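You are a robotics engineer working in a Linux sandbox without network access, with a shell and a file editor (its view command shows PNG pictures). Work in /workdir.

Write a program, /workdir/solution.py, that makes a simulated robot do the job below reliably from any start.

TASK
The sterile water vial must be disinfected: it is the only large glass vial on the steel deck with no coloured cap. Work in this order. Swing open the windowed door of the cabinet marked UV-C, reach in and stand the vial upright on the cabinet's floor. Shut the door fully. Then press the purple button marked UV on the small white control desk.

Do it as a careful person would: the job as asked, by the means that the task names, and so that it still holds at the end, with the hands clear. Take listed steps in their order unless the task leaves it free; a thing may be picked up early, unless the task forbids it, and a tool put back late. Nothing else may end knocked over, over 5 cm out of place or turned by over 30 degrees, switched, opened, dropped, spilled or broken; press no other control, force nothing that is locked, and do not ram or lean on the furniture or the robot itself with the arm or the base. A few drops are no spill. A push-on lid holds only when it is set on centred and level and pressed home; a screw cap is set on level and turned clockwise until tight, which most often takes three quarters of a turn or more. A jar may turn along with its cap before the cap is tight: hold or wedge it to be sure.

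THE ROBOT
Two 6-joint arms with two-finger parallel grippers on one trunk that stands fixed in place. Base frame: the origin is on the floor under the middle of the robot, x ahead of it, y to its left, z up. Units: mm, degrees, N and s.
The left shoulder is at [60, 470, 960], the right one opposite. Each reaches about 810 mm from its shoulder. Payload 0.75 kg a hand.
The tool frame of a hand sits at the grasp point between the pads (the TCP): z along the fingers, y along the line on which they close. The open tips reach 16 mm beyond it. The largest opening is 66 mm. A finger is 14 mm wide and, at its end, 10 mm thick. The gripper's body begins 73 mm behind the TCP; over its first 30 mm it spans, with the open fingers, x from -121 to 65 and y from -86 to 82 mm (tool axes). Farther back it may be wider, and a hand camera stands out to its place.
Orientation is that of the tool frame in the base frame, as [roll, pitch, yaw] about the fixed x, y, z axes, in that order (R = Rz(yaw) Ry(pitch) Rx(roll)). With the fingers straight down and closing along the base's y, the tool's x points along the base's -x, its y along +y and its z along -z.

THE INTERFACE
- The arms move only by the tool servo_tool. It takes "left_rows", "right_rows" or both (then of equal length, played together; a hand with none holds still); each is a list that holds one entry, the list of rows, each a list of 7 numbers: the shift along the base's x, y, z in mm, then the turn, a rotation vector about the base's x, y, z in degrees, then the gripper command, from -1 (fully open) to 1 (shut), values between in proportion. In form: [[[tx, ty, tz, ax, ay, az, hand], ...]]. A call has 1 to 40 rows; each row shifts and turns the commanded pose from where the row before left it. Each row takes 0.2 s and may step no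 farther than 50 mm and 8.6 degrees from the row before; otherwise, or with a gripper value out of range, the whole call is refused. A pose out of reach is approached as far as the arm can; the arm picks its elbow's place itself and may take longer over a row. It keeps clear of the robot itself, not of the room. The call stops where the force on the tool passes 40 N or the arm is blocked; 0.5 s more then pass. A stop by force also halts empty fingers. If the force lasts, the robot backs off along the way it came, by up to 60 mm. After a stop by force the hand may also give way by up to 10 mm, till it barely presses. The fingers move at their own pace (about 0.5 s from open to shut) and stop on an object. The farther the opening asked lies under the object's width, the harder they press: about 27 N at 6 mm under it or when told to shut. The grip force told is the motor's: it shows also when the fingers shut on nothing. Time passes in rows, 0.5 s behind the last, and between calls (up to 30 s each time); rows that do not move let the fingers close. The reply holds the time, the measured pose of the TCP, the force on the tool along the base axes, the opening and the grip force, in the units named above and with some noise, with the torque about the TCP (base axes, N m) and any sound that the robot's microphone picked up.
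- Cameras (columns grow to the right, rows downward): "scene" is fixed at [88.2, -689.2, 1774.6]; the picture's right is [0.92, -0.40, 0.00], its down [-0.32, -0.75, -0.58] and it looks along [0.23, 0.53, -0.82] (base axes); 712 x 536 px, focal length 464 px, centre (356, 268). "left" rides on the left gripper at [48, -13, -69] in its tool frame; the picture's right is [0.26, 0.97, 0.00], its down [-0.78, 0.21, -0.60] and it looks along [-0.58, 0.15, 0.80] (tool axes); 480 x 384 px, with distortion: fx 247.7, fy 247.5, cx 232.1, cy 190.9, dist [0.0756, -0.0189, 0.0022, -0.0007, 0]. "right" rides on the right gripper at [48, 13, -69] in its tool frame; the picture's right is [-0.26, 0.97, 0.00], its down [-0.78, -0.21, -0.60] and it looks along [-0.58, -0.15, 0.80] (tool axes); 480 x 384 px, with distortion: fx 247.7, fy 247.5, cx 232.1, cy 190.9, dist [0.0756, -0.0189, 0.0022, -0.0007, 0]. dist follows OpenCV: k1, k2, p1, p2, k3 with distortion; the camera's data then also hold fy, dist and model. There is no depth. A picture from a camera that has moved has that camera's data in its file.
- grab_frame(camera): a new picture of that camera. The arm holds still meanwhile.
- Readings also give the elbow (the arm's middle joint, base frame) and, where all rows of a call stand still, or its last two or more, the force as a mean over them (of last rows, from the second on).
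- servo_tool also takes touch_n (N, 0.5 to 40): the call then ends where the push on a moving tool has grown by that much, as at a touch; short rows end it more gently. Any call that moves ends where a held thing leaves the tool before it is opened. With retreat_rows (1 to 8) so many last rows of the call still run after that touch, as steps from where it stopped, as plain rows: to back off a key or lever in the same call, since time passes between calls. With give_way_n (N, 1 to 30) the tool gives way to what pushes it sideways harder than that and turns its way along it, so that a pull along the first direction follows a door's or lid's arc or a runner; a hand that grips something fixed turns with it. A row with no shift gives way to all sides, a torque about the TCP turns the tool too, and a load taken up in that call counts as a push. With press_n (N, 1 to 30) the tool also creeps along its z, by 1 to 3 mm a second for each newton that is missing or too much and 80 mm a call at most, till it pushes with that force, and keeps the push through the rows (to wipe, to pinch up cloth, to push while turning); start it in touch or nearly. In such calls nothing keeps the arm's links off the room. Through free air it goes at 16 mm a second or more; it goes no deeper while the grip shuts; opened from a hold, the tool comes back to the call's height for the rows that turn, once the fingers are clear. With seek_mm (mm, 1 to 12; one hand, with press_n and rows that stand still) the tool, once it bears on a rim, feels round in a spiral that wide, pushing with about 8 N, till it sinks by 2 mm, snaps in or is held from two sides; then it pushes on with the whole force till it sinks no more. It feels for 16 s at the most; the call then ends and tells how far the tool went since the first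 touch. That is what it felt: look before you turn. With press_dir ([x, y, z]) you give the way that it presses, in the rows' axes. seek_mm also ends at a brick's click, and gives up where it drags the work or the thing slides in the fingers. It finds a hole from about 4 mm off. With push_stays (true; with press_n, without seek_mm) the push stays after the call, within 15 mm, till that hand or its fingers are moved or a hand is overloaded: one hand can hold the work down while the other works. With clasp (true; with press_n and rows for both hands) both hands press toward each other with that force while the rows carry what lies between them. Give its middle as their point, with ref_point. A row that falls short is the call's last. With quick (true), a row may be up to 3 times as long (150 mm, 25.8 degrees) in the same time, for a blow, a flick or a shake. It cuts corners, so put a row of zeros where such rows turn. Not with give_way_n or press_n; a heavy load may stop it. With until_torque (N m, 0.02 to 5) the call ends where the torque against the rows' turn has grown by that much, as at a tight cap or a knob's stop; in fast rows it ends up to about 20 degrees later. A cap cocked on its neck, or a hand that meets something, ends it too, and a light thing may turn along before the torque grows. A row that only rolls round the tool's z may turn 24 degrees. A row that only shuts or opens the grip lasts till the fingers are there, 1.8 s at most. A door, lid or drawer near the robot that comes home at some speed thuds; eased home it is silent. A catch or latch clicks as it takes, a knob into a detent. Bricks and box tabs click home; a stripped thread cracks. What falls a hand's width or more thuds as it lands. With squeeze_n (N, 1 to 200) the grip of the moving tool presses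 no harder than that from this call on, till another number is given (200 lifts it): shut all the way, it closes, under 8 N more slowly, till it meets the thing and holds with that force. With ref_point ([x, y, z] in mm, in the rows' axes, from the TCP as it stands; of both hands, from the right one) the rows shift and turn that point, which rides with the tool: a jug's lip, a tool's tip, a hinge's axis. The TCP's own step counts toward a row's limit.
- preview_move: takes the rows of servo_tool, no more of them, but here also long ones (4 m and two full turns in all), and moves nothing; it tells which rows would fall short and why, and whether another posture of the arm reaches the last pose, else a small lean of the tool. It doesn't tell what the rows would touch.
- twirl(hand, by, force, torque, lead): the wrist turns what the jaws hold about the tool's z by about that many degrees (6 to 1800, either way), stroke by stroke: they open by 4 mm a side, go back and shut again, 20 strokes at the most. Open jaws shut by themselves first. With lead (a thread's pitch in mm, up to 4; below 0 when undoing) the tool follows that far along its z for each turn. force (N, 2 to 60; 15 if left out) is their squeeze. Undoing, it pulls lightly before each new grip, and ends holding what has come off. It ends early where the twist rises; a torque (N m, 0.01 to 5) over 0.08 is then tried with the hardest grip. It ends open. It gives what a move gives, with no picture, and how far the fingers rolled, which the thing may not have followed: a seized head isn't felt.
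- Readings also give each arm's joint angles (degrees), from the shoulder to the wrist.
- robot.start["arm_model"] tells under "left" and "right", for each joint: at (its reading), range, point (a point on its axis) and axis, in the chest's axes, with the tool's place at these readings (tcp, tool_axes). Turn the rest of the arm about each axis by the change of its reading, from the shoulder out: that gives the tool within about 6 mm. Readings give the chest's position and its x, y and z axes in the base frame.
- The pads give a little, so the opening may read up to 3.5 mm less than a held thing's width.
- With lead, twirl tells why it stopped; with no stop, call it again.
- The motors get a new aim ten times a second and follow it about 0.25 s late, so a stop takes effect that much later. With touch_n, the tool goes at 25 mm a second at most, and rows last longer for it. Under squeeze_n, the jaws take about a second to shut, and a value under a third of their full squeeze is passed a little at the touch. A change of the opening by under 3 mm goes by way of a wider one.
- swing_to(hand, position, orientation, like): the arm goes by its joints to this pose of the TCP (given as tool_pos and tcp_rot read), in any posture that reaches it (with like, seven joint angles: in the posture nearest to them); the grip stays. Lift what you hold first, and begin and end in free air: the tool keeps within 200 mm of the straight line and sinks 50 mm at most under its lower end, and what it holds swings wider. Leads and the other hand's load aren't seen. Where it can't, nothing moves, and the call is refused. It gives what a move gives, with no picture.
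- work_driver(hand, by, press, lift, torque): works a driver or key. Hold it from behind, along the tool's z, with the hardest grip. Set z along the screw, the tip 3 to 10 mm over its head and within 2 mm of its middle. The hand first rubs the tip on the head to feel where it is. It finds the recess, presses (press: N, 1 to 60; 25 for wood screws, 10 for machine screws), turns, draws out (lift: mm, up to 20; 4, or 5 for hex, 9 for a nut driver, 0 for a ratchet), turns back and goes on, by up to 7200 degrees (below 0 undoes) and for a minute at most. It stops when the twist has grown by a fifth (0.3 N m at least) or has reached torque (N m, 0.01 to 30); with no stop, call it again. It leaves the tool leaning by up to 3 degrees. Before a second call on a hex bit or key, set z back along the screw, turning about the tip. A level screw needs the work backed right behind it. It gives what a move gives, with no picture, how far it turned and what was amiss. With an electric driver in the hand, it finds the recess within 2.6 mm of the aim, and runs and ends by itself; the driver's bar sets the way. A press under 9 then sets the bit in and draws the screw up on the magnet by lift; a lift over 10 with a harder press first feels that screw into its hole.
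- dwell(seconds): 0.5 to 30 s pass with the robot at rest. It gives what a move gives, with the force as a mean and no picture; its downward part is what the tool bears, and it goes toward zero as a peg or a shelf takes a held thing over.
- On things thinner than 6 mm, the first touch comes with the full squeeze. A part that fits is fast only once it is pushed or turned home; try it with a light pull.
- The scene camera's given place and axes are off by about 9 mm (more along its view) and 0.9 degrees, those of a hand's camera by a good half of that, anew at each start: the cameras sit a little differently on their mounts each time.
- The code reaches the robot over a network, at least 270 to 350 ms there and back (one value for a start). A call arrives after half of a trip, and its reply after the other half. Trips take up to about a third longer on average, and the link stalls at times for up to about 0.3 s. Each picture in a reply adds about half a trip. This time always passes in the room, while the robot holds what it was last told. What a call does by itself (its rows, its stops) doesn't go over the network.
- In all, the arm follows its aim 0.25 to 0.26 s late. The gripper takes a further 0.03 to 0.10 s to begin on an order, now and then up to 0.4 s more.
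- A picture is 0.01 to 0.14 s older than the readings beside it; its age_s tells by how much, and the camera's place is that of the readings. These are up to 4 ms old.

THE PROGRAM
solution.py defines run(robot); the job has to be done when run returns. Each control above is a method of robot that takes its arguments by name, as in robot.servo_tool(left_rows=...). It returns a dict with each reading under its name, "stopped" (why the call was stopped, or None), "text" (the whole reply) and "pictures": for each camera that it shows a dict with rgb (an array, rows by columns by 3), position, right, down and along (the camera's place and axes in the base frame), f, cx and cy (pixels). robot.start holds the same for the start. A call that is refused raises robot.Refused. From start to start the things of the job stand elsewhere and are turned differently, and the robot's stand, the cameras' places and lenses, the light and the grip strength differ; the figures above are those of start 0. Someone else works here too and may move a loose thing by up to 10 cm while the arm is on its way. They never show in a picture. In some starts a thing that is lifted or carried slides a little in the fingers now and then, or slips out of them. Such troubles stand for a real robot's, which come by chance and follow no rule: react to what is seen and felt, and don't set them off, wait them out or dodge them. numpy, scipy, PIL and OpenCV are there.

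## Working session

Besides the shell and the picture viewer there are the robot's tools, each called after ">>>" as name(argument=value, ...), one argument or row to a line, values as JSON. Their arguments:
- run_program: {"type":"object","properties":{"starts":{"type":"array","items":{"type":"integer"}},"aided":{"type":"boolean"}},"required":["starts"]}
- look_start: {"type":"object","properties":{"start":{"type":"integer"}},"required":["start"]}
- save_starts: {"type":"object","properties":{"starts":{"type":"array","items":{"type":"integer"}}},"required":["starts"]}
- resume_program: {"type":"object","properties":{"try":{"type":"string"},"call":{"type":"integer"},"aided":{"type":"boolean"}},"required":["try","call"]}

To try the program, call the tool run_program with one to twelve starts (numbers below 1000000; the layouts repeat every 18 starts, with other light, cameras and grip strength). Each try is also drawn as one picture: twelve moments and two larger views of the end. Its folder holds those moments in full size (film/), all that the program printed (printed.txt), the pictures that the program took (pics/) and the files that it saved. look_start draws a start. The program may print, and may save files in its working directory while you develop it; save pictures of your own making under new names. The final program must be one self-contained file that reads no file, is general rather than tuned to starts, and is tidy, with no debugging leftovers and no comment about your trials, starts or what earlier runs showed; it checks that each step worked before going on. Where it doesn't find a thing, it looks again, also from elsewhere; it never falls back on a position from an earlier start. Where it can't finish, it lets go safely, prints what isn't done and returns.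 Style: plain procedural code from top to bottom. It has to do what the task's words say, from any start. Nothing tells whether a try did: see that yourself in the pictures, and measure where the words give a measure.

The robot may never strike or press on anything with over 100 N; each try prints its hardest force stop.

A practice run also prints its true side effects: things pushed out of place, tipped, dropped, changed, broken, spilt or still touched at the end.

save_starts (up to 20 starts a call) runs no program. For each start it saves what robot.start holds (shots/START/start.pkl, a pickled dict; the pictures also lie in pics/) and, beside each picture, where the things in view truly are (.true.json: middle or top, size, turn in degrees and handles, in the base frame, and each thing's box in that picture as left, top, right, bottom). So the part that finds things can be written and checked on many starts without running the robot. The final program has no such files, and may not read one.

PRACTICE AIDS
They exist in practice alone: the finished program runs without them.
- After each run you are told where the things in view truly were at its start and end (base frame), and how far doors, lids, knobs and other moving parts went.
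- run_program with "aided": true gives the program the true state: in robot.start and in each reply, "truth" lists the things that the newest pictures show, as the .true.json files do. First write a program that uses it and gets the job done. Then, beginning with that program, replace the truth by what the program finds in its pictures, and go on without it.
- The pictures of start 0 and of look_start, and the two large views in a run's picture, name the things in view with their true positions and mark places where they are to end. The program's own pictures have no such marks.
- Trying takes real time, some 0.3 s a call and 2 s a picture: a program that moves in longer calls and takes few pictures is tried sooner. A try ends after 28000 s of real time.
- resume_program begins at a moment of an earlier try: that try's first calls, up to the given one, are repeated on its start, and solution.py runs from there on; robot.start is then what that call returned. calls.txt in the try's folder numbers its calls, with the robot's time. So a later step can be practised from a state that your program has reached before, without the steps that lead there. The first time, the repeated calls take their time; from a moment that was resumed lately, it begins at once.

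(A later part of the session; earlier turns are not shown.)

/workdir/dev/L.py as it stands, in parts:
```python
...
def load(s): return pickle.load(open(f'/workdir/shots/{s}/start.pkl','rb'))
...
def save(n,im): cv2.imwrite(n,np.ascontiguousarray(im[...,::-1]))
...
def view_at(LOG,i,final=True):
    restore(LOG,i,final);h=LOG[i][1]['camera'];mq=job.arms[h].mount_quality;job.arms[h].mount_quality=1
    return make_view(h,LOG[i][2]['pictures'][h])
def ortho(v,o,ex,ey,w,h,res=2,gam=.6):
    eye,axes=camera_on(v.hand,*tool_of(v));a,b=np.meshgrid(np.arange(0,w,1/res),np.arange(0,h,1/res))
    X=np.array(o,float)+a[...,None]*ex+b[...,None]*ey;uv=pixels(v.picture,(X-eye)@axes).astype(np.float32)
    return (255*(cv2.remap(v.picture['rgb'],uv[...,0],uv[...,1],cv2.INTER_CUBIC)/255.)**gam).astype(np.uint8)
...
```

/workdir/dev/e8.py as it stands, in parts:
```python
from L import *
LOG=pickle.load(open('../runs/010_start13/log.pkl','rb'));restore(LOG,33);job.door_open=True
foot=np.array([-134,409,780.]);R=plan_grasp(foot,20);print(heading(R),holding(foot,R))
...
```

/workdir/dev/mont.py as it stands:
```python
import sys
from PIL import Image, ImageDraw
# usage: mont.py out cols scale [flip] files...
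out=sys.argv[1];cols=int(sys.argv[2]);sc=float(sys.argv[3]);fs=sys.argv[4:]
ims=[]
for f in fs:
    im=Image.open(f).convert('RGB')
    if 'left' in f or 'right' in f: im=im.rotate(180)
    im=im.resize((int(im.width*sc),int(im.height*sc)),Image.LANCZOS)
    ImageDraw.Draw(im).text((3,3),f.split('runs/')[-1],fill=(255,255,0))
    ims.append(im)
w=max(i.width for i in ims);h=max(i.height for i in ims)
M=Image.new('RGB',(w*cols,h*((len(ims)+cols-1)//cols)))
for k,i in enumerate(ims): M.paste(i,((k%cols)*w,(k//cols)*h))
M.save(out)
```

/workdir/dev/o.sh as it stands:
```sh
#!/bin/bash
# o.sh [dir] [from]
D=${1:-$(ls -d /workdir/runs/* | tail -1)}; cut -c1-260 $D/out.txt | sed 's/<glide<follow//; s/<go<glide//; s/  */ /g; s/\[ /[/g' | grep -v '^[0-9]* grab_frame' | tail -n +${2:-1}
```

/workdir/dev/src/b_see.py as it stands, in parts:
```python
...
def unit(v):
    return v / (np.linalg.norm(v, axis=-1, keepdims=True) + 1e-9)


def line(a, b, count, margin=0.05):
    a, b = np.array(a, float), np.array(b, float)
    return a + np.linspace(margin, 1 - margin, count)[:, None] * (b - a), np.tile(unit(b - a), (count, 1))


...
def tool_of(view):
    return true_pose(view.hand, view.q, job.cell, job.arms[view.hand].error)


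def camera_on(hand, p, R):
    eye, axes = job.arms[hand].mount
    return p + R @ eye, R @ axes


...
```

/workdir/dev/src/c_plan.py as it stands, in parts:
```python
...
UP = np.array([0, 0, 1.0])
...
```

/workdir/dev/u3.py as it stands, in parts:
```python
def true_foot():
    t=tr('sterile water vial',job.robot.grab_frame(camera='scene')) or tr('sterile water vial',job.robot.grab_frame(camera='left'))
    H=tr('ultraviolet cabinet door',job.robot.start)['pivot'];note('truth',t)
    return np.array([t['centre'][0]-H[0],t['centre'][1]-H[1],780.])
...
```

```bash
cd /workdir; for s in 16 14 0 1; do echo == $s; grep -h 'truth\|MOVED\|grip \|heard' runs/012_start$s/out.txt | sed "s/'name': 'sterile water vial', //; s/'size': .49.0, 49.0, 107.0., //; s/ F .* heard/ heard/" | cut -c1-150; done; dev/o.sh runs/012_start16 1 | tail -42
```

```text
== 16
truth {'centre': [382.0, 304.0, 833.0], 'yaw': -136.0, 'tilt': 0, 'foot_top_z': [780.0, 887.0]}
truth {'centre': [382.0, 304.0, 833.0], 'yaw': -136.0, 'tilt': 0, 'foot_top_z': [780.0, 887.0]}
grip 47.2
truth {'centre': [383.0, 304.0, 849.0], 'yaw': -136.0, 'tilt': 0, 'foot_top_z': [796.0, 903.0]}
truth {'centre': [448.0, -64.0, 880.0], 'yaw': -151.0, 'tilt': 0, 'foot_top_z': [826.0, 934.0]}
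truth {'centre': [544.0, -90.0, 863.0], 'yaw': -151.0, 'tilt': 0, 'foot_top_z': [810.0, 917.0]}
truth {'centre': [576.0, -96.0, 863.0], 'yaw': -147.0, 'tilt': 0, 'foot_top_z': [810.0, 917.0]}
84 151 swing_door<glide<follow r [-37.  264.9 940. ] [20.3 10.3  0.3] heard: click
99 175 follow l [ 19.  420.3 841.3] [-0.8 64.5 -0.3] heard: click
== 14
truth {'centre': [320.0, 153.0, 833.0], 'yaw': 89.0, 'tilt': 0, 'foot_top_z': [780.0, 887.0]}
truth {'centre': [320.0, 153.0, 833.0], 'yaw': 89.0, 'tilt': 0, 'foot_top_z': [780.0, 887.0]}
grip 47.1
truth {'centre': [314.0, 150.0, 846.0], 'yaw': 87.0, 'tilt': 0, 'foot_top_z': [793.0, 900.0]}
truth {'centre': [500.0, -17.0, 879.0], 'yaw': 146.0, 'tilt': 1, 'foot_top_z': [825.0, 933.0]}
truth {'centre': [600.0, -38.0, 863.0], 'yaw': 146.0, 'tilt': 0, 'foot_top_z': [810.0, 917.0]}
truth {'centre': [623.0, -43.0, 863.0], 'yaw': 147.0, 'tilt': 0, 'foot_top_z': [810.0, 917.0]}
84 148 swing_door<glide<follow r [-36.6 263.8 939.5] [20.4 10.1 -0.1] heard: click
99 172 follow l [ 18.9 420.8 844.2] [-0.3 64.5  0. ] heard: click
== 0
truth {'centre': [446.0, 392.0, 833.0], 'yaw': -94.0, 'tilt': 0, 'foot_top_z': [780.0, 887.0]}
truth {'centre': [446.0, 392.0, 833.0], 'yaw': -94.0, 'tilt': 0, 'foot_top_z': [780.0, 887.0]}
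grip 47.3
truth {'centre': [448.0, 391.0, 848.0], 'yaw': -95.0, 'tilt': 0, 'foot_top_z': [794.0, 901.0]}
truth {'centre': [452.0, -2.0, 880.0], 'yaw': -114.0, 'tilt': 0, 'foot_top_z': [826.0, 934.0]}
truth {'centre': [582.0, -22.0, 863.0], 'yaw': -113.0, 'tilt': 0, 'foot_top_z': [810.0, 917.0]}
truth {'centre': [582.0, -22.0, 863.0], 'yaw': -113.0, 'tilt': 0, 'foot_top_z': [810.0, 917.0]}
79 139 swing_door<glide<follow r [-36.9 264.4 941.1] [20.1  9.8  0.1] heard: click
95 164 follow l [ 18.7 421.5 842.5] [ 0.5 64.6  0.1] heard: click
== 1
truth {'centre': [277.0, 303.0, 833.0], 'yaw': 104.0, 'tilt': 0, 'foot_top_z': [780.0, 887.0]}
truth {'centre': [277.0, 303.0, 833.0], 'yaw': 104.0, 'tilt': 0, 'foot_top_z': [780.0, 887.0]}
grip 47.4
truth {'centre': [272.0, 302.0, 849.0], 'yaw': 103.0, 'tilt': 0, 'foot_top_z': [796.0, 903.0]}
truth {'centre': [449.0, 47.0, 880.0], 'yaw': -178.0, 'tilt': 0, 'foot_top_z': [826.0, 934.0]}
truth {'centre': [580.0, 29.0, 863.0], 'yaw': -178.0, 'tilt': 0, 'foot_top_z': [810.0, 917.0]}
truth {'centre': [580.0, 29.0, 863.0], 'yaw': -178.0, 'tilt': 0, 'foot_top_z': [810.0, 917.0]}
77 142 swing_door<glide<follow r [-36.1 264.7 941.9] [20.   9.7 -0. ] heard: click
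93 166 follow l [ 19.1 421.6 843.5] [-0.1 64.6 -0. ] heard: click
62 109 follow l [46.7 197.6 867.1] [-14.9 19.7 0.2] F [-10 18 8] w 47.2 26.1 q [58 66 42 105 -43 -92] lag [5 -4 25] 
63 111 follow l [46.8 196.6 867.1] [-15.1 19. 0.2] F [4 -9 6] w 47.2 26.4 q [58 66 42 104 -42 -91] lag [5 -4 25] 
64 112 follow l [46. 197. 867.5] [-14.9 20.2 0.1] F [6 -8 -5] w 47.2 26.3 q [58 66 41 106 -43 -93] lag [5 -4 25] 
65 114 set_jaws l [45.7 197. 867. ] [-14.9 20.3 0.1] F [-6 9 1] w 62.4 0.1 q [58 66 41 107 -43 -93] lag [5 -4 25] 
67 118 go l [-7.4 212.5 870.1] [-14.9 19.9 0.5] F [12 -21 -9] w 62.4 0.2 q [62 55 63 96 -46 -77] lag [5 -4 25] 
truth {'name': 'sterile water vial', 'centre': [544.0, -90.0, 863.0], 'size': [49.0, 49.0, 107.0], 'yaw': -151.0, 'tilt': 0, 'foot_top_z': [810.0, 917.0]}
70 120 go l [-5.7 210.9 848.2] [-15.2 19.8 -0.7] F [-11 17 8] w 22.3 0.1 q [62 58 62 94 -45 -73] lag [4 -5 27] 
71 122 go l [-5.7 211. 838.9] [-15.2 19.8 -0. ] F [-9 16 8] w 22.3 0.1 q [62 59 61 93 -45 -72] lag [4 -4 17] 
73 126 go l [43.4 199.3 836.9] [-14.9 20. 0.1] F [-15 20 8] w 22.3 0.0 q [58 68 42 103 -42 -88] lag [5 -4 18] 
75 129 go l [-4.7 213.4 831.5] [-14.5 20.6 0.8] F [12 -21 -10] w 22.3 0.1 q [62 60 61 94 -45 -74] lag [4 -4 20] 
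76 131 go l [-50.1 220.6 902.3] [-14.9 19.5 -0.1] F [9 -16 -8] w 66.0 0.0 q [66 46 73 95 -49 -73] lag [4 -6 27] 
77 132 set_jaws l [-50.4 220.7 902.6] [-14.8 19.5 -0. ] F [8 -15 -8] w 66.0 0.1 q [66 46 73 95 -49 -73] lag [4 -3 23] 
truth {'name': 'sterile water vial', 'centre': [576.0, -96.0, 863.0], 'size': [49.0, 49.0, 107.0], 'yaw': -147.0, 'tilt': 0, 'foot_top_z': [810.0, 917.0]}
80 136 go l [-146.1 398.5 1013.8] [-0.2 19.7 -0.7] F [6 -14 -4] w 66.0 0.0 q [73 9 114 104 -67 -67] lag [4 -3 23] 
81 138 go l [-150.9 438.8 1053.9] [0.1 9.8 -0.2] F [5 -13 -4] w 66.0 0.1 q [74 2 122 95 -73 -63] lag [0 -2 10] 
82 142 swing l [-201.2 438.3 1079.1] [8.3 80.8 1.4] F [-3 4 -6] w 66.0 0.1 q [56 1 85 -3 87 50] lag [1 0 6] 
83 149 swing_door r [-59.2 260.7 939.9] [25.1 10.4 0.4] F [-6 -12 5] w 10.0 26.5 q [60 30 106 56 -48 -34] lag [5 4 6] 
84 151 swing_door r [-37. 264.9 940. ] [20.3 10.3 0.3] F [-7 -10 5] w 10.0 26.6 q [60 33 100 63 -49 -40] lag [5 4 6] heard: click
85 153 set_jaws r [-35.7 264.2 940.5] [20.1 10.2 0.3] F [-5 -8 4] w 43.8 0.1 q [60 33 100 63 -49 -40] lag [5 4 6] 
86 155 go r [-105.6 238.9 954.5] [20.3 9.9 0.2] F [7 12 -8] w 43.8 0.0 q [67 24 113 66 -56 -38] lag [5 4 6] 
87 157 go r [-170.8 211.8 983. ] [20. 29.5 0.2] F [6 12 -5] w 65.9 0.0 q [72 8 117 102 -46 -69] lag [4 3 5] 
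 cal right True moved [-0.1 -0.1 0.2] [-0. 0. 0.] cell [488.5 -282. -4.5 -0. ] err [1.8 0.3 0. -3.5 0.2 0.7 0.2 -0. 0. -1.5 3.8 1.2] mq 0.89
89 160 go r [-218.1 98.1 1037.4] [30.1 29.5 0.9] F [2 13 0] w 65.9 0.0 q [71 -24 139 110 -38 -86] lag [5 2 3] 
90 163 go l [-51.7 424.9 960.4] [-3.4 65.4 -1.3] F [-11 10 0] w 66.0 0.1 q [46 17 90 -14 55 49] lag [1 0 6] 
 cal left True moved [-0.3 -0.7 0.8] [-0. 0. 0.] cell [488. -280.8 -4.8 0.1] err [1.3 0.9 -0.1 -5.3 1.1 6.6 -0.5 -0.2 -0.1 3.5 -2.3 -2. ] mq 0.96
92 166 go l [18. 421.1 877.6] [0. 64.9 -0. ] F [-13 10 1] w 0.0 20.4 q [40 33 81 -16 47 47] lag [1 -4 1] 
93 168 go l [17.3 421.7 855.2] [-0.8 65.1 -0.2] F [2 -3 5] w 0.0 20.6 q [40 34 82 -17 44 48] lag [2 -3 3] 
95 170 follow l [18.2 422.8 849. ] [0.3 65. 0.1] F [-8 8 4] w 0.0 20.7 q [40 35 82 -18 44 49] lag [3 -4 3] 
[-0.2 1.3 3.7]
96 171 follow l [19.6 422.5 846.4] [0.3 64.7 0. ] F [-6 5 4] w 0.0 20.2 q [40 36 82 -18 43 49] lag [3 -4 3] 
[1.2 1. 1.1]
97 172 follow l [19.7 420.3 844.6] [-0.6 64.5 -0.3] F [0 0 5] w 0.0 20.8 q [40 36 82 -18 42 50] lag [3 -4 3] 
[1.3 -1.2 -0.7]
98 173 follow l [19.4 420.4 843.1] [-0.4 64.6 -0.2] F [-1 1 5] w 0.0 20.7 q [40 36 82 -18 42 50] lag [3 -4 3] 
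[1. -1.1 -2.3]
99 175 follow l [19. 420.3 841.3] [-0.8 64.5 -0.3] F [3 -4 8] w 0.0 20.5 q [40 36 83 -18 42 50] lag [3 -4 3] heard: click
[0.6 -1.2 -4. ]
100 176 follow l [19.2 420.3 840.1] [-1. 64.4 -0.5] F [1 -3 10] w 0.0 20.6 q [40 36 83 -18 42 50] lag [3 -4 3] 
[0.8 -1.2 -5.2]
101 178 go l [18.6 423.5 873.1] [1.6 65.1 0.5] F [0 0 -9] w 0.0 21.0 q [40 33 81 -17 48 47] lag [3 -4 3] 
102 180 go l [-50.2 419.3 960. ] [-0.3 65. -0.2] F [13 -12 -1] w 65.8 0.0 q [46 18 88 -16 56 50] lag [2 -6 11] 
104 184 go l [-197.5 329.3 1044.4] [-20.2 50.1 0.3] F [2 -1 -8] w 65.8 0.0 q [72 7 93 -31 57 59] lag [1 -3 6] 
```

```bash
cd /workdir; python dev/mont.py /tmp/m.png 4 0.8 $(ls runs/012_start16/pics/*t.png | tail -8) $(ls runs/012_start14/pics/*t.png | tail -8)
```

```text
(no output)
```

View /tmp/m.png

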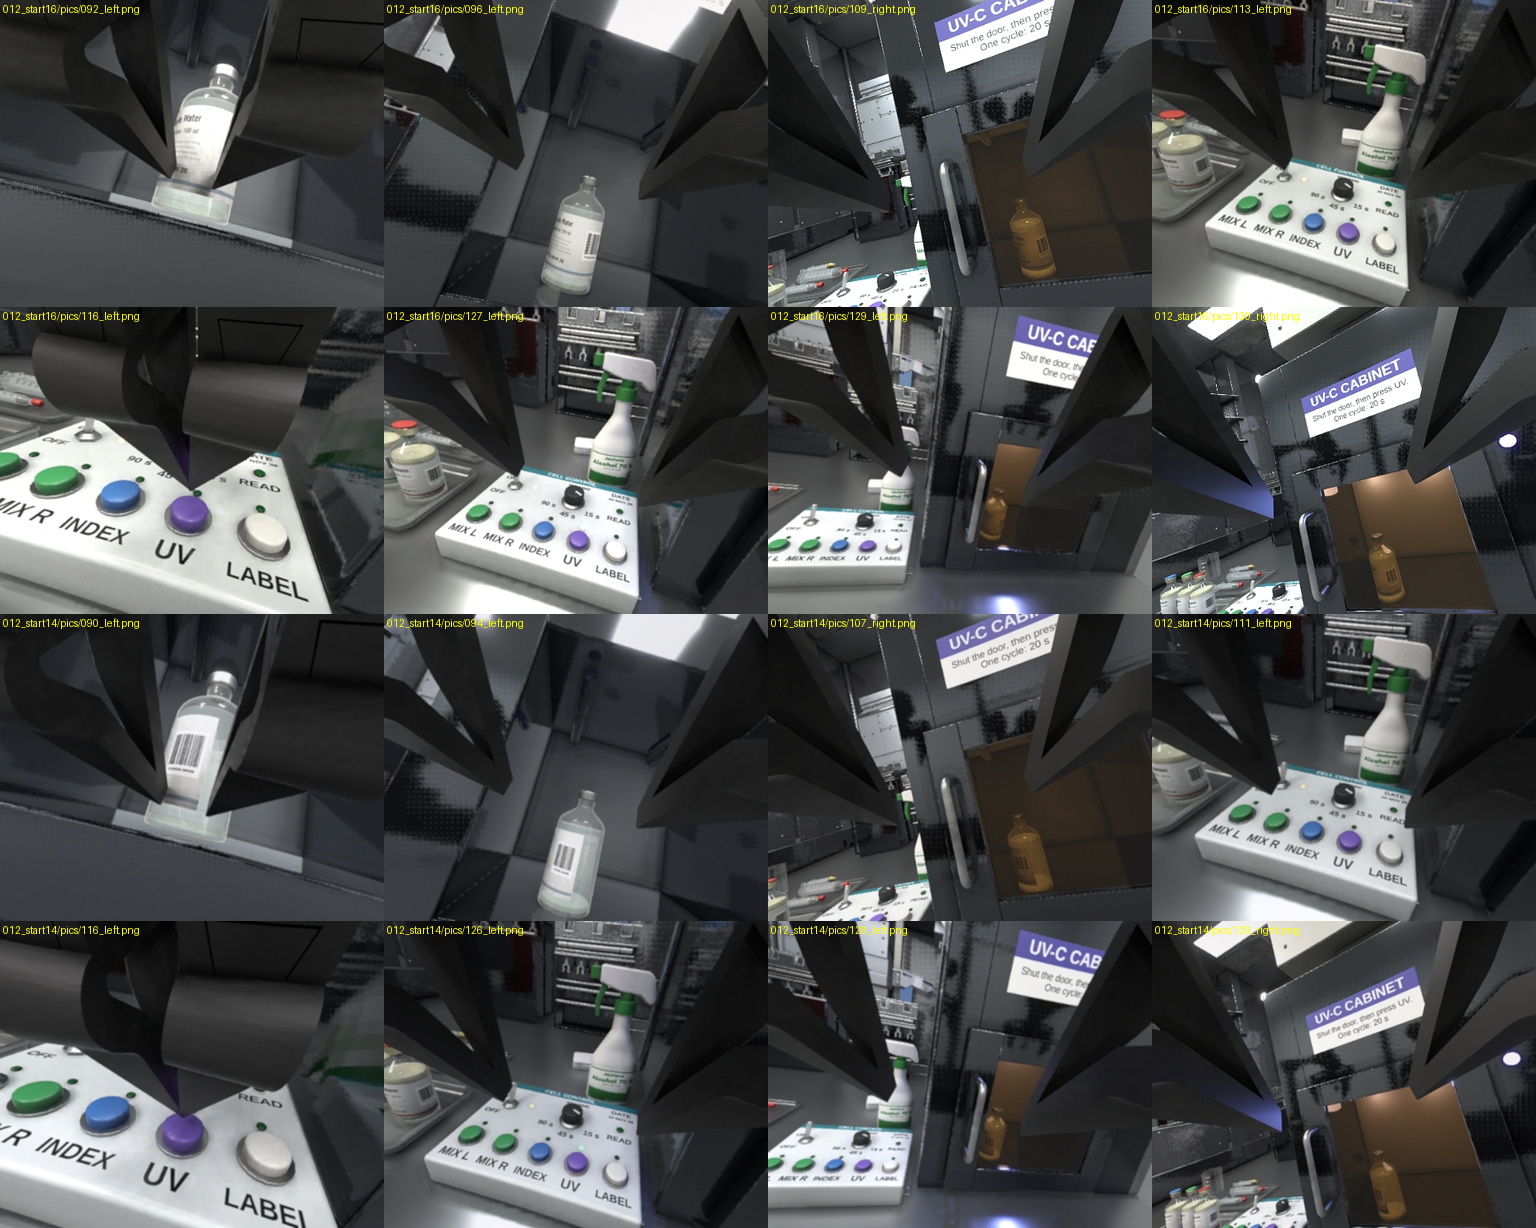

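```bash
cd /workdir/dev; cat > vdata.py <<'EOF'
from L import *
def views(dirs):
    out=[]
    for d in dirs:
        LOG=pickle.load(open(d+'/log.pkl','rb'));H=np.array([t for t in LOG[0][2]['truth'] if t['name']=='ultraviolet cabinet door'][0]['pivot'])
        for i,e in enumerate(LOG):
            if e[0]=='grab_frame' and e[1]['camera']=='left':
                t=[t for t in e[2].get('truth',[]) if t['name']=='sterile water vial']
                out.append(SimpleNamespace(d=d,LOG=LOG,i=i,t=t[0] if t else None,foot=np.r_[np.subtract(t[0]['centre'][:2],H[:2]),t[0]['foot_top_z'][0]] if t else None))
    return out
EOF
cat > e9.py <<'EOF'
from vdata import *
V=views(['../runs/011_start13','../runs/012_start0','../runs/012_start1']);ims=[]
for o in V:
    if o.foot is not None and o.foot[2]==810 and o.foot[0]>30:
        v=view_at(o.LOG,o.i,False);eye,_=camera_on('left',*tool_of(v));d=o.foot-eye
        if not 130<np.linalg.norm(d[:2])<160 or v.width<50: continue
        ex=unit(np.cross(d,UP));im=np.ascontiguousarray(ortho(v,o.foot-35*ex+115*UP,ex,-UP,70,125,6,.7));ov=im.copy()
        for k in range(0,126,5): cv2.line(ov,(k*6,0),(k*6,800),(255,255,0));cv2.line(ov,(0,k*6),(800,k*6),(255,255,0))
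        im=cv2.addWeighted(im,.88,ov,.12,0)
        for k in range(5,126,10): cv2.putText(im,str(k-35),(k*6-8,10),0,.35,(255,60,60));cv2.putText(im,str(115-k),(0,k*6+3),0,.35,(255,60,60))
        ims.append(im);print(o.d,o.i,d)
save('/tmp/m.png',np.hstack(ims[:3]))
EOF
python e9.py
```

```text
../runs/011_start13 69 [129.7 -37.1 -35.4]
../runs/012_start0 69 [137.5  -7.1 -37.7]
../runs/012_start1 67 [146.4  -9.5 -41.6]
```

View /tmp/m.png

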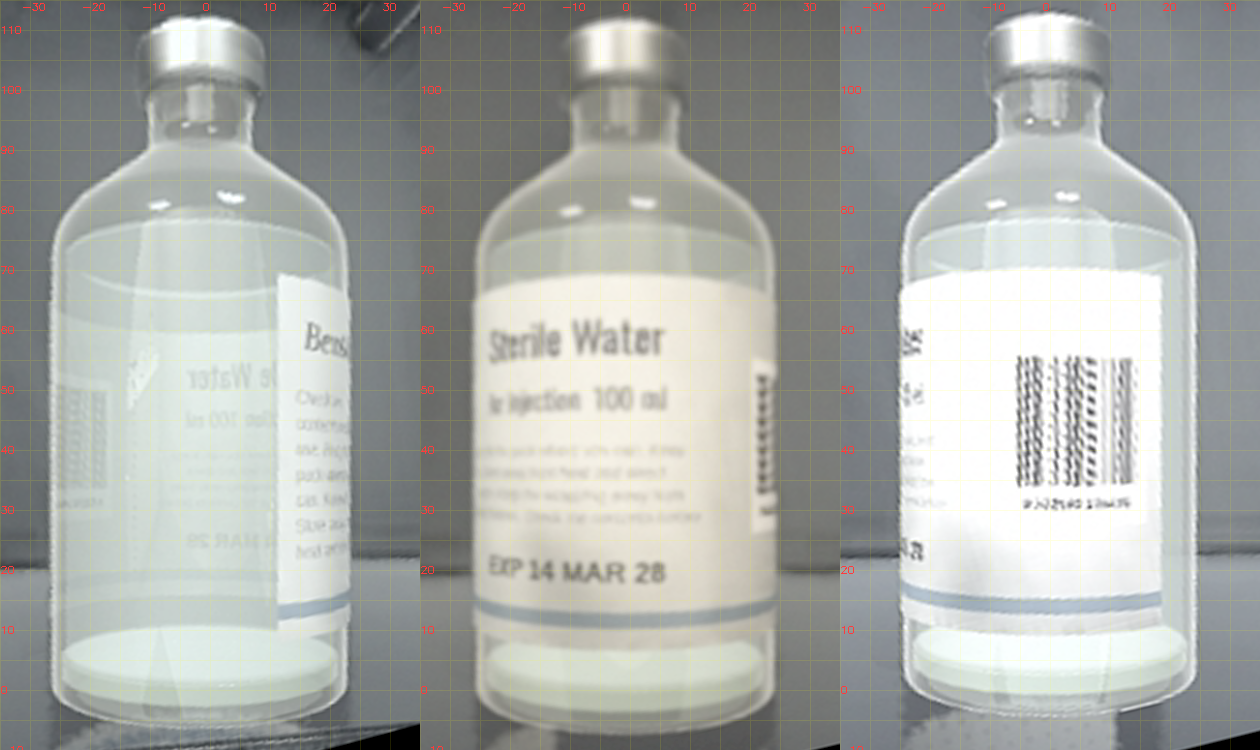

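```bash
cd /workdir; ls; ls dev dev/src; cat dev/src/a_arm.py
```

```text
__pycache__
dev
pics
runs
shots
solution.py
start0
dev:
L.py
ba.py
base0.py
cal.pkl
cal2.pkl
cams.pkl
e1.py
e2.py
e3.py
e4.py
e5.py
e6.py
e7.py
e8.py
e9.py
fing1.py
fing2.py
fing3.py
fr.py
fr2.py
geo1.py
geo2.py
jo.py
kin.py
kin0.py
loc1.py
loc2.py
mk.sh
mk0.sh
mont.py
o.sh
ov.py
rd.py
src
t1.py
t2.py
t3.py
u1.py
u2.py
u3.py
util.py
vdata.py
vis0.py
vis1.py

dev/src:
a_arm.py
b_see.py
c_plan.py
d_job.py
"""Disinfect the sterile water vial: open the UV-C cabinet, stand the vial inside, shut the door, press UV.

The right hand works the door; the left hand carries the vial and presses the button. Poses are given in the
cell's frame: its origin lies on the floor under the door's hinge, x points into the cabinet, y to the left and
z up. Where the cell stands, and how each arm's readings differ from its true pose, is measured with the hand
cameras. Units: mm, degrees, N.
"""
from types import SimpleNamespace

import cv2
import numpy as np
from scipy.optimize import least_squares
from scipy.spatial.transform import Rotation

SIDE = {"left": 1, "right": -1}
WIDE = 66.0
JOINT_RANGE = np.array([[-170, 170], [-100, 68.5], [14, 174], [-168, 168], [-98, 118], [-168, 168]])
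JOINT_FRICTION = np.array([0.15, 0.9, 0.35, 0.15, 0.2, 0.15])

job = SimpleNamespace()


class Trouble(Exception):
    """A step cannot be finished."""


# ---------------------------------------------------------------- geometry of the arms

def euler(axes, angles):
    return Rotation.from_euler(axes, angles, degrees=True).as_matrix()


def turn(vector):
    return Rotation.from_rotvec(vector, degrees=True).as_matrix()


def turn_vector(matrix):
    return Rotation.from_matrix(matrix).as_rotvec(degrees=True)


def facing(yaw, pitch):
    """Tool orientation with the jaws level, heading along yaw and dipping by pitch (90: fingers down)."""
    return euler("ZY", [yaw, 90 + pitch])


def shoulder(hand):
    return np.array([60.0, 470.0 * SIDE[hand], 960.0])


def forward(hand, q):
    """Tool pose in the base frame for six joint angles."""
    sign = -SIDE[hand]
    upper = euler("ZY", [sign * q[0], q[1]])
    fore = upper @ euler("y", q[2])
    tool = fore @ euler("ZYZ", [sign * q[3], q[4], sign * q[5]])
    return shoulder(hand) + upper @ [59.55, 0, 300] + 300 * fore[:, 2] + 200 * tool[:, 2], tool


def inverse(hand, p, R, bend):
    """Joint angles for a tool pose in the base frame; bend is the sign of the wrist's bend."""
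    sign = -SIDE[hand]
    wrist = p - 200 * R[:, 2] - shoulder(hand)
    upper = np.hypot(59.55, 300)
    span = min(np.linalg.norm(wrist), upper + 299.99)
    heading = np.degrees(np.arctan2(wrist[1], wrist[0]))
    lean = np.degrees(np.arctan2(np.hypot(wrist[0], wrist[1]), wrist[2]))
    lift = lean - np.degrees(np.arccos((upper**2 + span**2 - 300**2) / (2 * upper * span)) + np.arctan2(59.55, 300))
    fore = lean + np.degrees(np.arccos((300**2 + span**2 - upper**2) / (600 * span)))
    m = euler("ZY", [heading, fore]).T @ R
    roll = np.degrees(np.arctan2(bend * m[1, 2], bend * m[0, 2]))
    pitch = bend * np.degrees(np.arccos(np.clip(m[2, 2], -1, 1)))
    spin = np.degrees(np.arctan2(bend * m[2, 1], -bend * m[2, 0]))
    return np.array([sign * heading, lift, fore - lift, sign * roll, pitch, sign * spin])


def true_pose(hand, q, cell, error):
    """Where the tool really is in the cell, given the joint readings and the arm's errors."""
    p, R = forward(hand, q + error[:6])
    back = euler("z", -cell[3])
    return back @ (p + R @ error[9:] - cell[:3]), back @ R @ turn(error[6:9])


def joints_for(hand, p, R):
    """The joint readings at which the tool really has this pose in the cell."""
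    arm = job.arms[hand]
    forth = euler("z", job.cell[3])
    R = forth @ R @ turn(arm.error[6:9]).T
    return inverse(hand, forth @ p + job.cell[:3] - R @ arm.error[9:], R, arm.bend) - arm.error[:6]


def within_range(q):
    return bool(np.all((q > JOINT_RANGE[:, 0]) & (q < JOINT_RANGE[:, 1])))


def read_pose(hand):
    return np.array(job.reply[hand + "_tool_pos"]), euler("xyz", job.reply[hand + "_tcp_rot"])


def read_joints(hand):
    return inverse(hand, *read_pose(hand), job.arms[hand].bend)


def pose(hand):
    return true_pose(hand, read_joints(hand), job.cell, job.arms[hand].error)


def opening(hand):
    return job.reply[hand + "_grip_width"]


# ---------------------------------------------------------------- moving

def follow(hand, path, learn=True, **options):
    """Lead the joints along a path, one row a point, making up for their friction and for the tool's lag.

    The lag is measured anew unless learn is off, as it should be in contact. Returns why the motion was
    stopped, or None."""
    arm = job.arms[hand]
    for first in range(0, len(path), 40):
        q = read_joints(hand) if first == 0 else path[first - 1]
        rows = []
        for target in path[first:first + 40]:
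            arm.drag = np.clip(arm.drag + (target - q) / 0.15, -1, 1)
            p, R = forward(hand, target + JOINT_FRICTION * arm.drag)
            p, R = p + arm.lag[0], arm.lag[1] @ R
            rows.append([*(p - arm.command[0]).tolist(), *turn_vector(R @ arm.command[1].T).tolist(),
                         1 - 2 * arm.width / WIDE])
            q, arm.command = target, (p, R)
        job.reply = job.robot.servo_tool(**{hand + "_rows": [rows]}, **options)
        if job.reply["stopped"]:
            arm.command = read_pose(hand)
            return job.reply["stopped"]
    if learn:
        p, R = forward(hand, read_joints(hand) + JOINT_FRICTION * arm.drag)
        arm.lag = arm.command[0] - p, arm.command[1] @ R.T
    return None


def between(start, end, step):
    """Poses along the straight way from one pose to another."""
    shift, twist = end[0] - start[0], turn_vector(end[1] @ start[1].T)
    count = int(np.ceil(max(np.linalg.norm(shift) / step, np.linalg.norm(twist) / min(5, step / 4), 1e-3)))
    return [(start[0] + f * shift, turn(f * twist) @ start[1]) for f in np.arange(1, count + 1) / count]


def joint_path(hand, here, stations, step):
    """Joint readings along straight lines through poses in the cell; None if the joints cannot follow them."""
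    path = [joints_for(hand, *here)]
    for p, R in stations:
        there = np.array(p, float), R
        for point in between(here, there, step):
            q = joints_for(hand, *point)
            jump = abs(q - path[-1]).max()
            if jump > 45 or not within_range(q):
                return None
            path += list(np.linspace(path[-1], q, int(jump / 10) + 2)[1:])
        here = there
    return path[1:]


def glide(hand, stations, step=22, **options):
    """Move on straight lines through poses in the cell. Returns why the motion was stopped, or None."""
    path = joint_path(hand, pose(hand), stations, step)
    if path is None:
        raise Trouble(f"the {hand} arm cannot reach where it has to go")
    return follow(hand, path + path[-1:], **options)


def go(hand, p, R, within=None, step=22):
    """Move to a pose through free air and, if a tolerance is given, correct until it is met."""
    for _ in range(7):
        stopped = glide(hand, [(p, R)], step)
        if stopped:
            raise Trouble(f"the {hand} arm was stopped on its way: {stopped}")
        if within is None or np.linalg.norm(pose(hand)[0] - p) < within:
            return


def swing(hand, p, R, bend):
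    """Go by the joints to a pose in the cell, with the wrist bent the given way."""
    arm = job.arms[hand]
    arm.bend = bend
    q = joints_for(hand, np.array(p, float), R)
    p, R = forward(hand, q)
    angles = Rotation.from_matrix(R).as_euler("xyz", degrees=True)
    job.reply = job.robot.swing_to(hand=hand, position=p.tolist(), orientation=angles.tolist(),
                                   like=np.insert(q, 2, 0).tolist())
    arm.bend = 1 if job.reply[hand + "_joint angles"][5] > 0 else -1
    arm.command = read_pose(hand)
    if job.reply["stopped"] or arm.bend != bend:
        raise Trouble(f"the {hand} arm did not reach its posture")


def set_jaws(hand, width, **options):
    """Open or shut the jaws where the hand is, and return the opening reached."""
    job.arms[hand].width = width
    rows = [[0, 0, 0, 0, 0, 0, 1 - 2 * width / WIDE]] * 4
    job.reply = job.robot.servo_tool(**{hand + "_rows": [rows]}, **options)
    return opening(hand)
```

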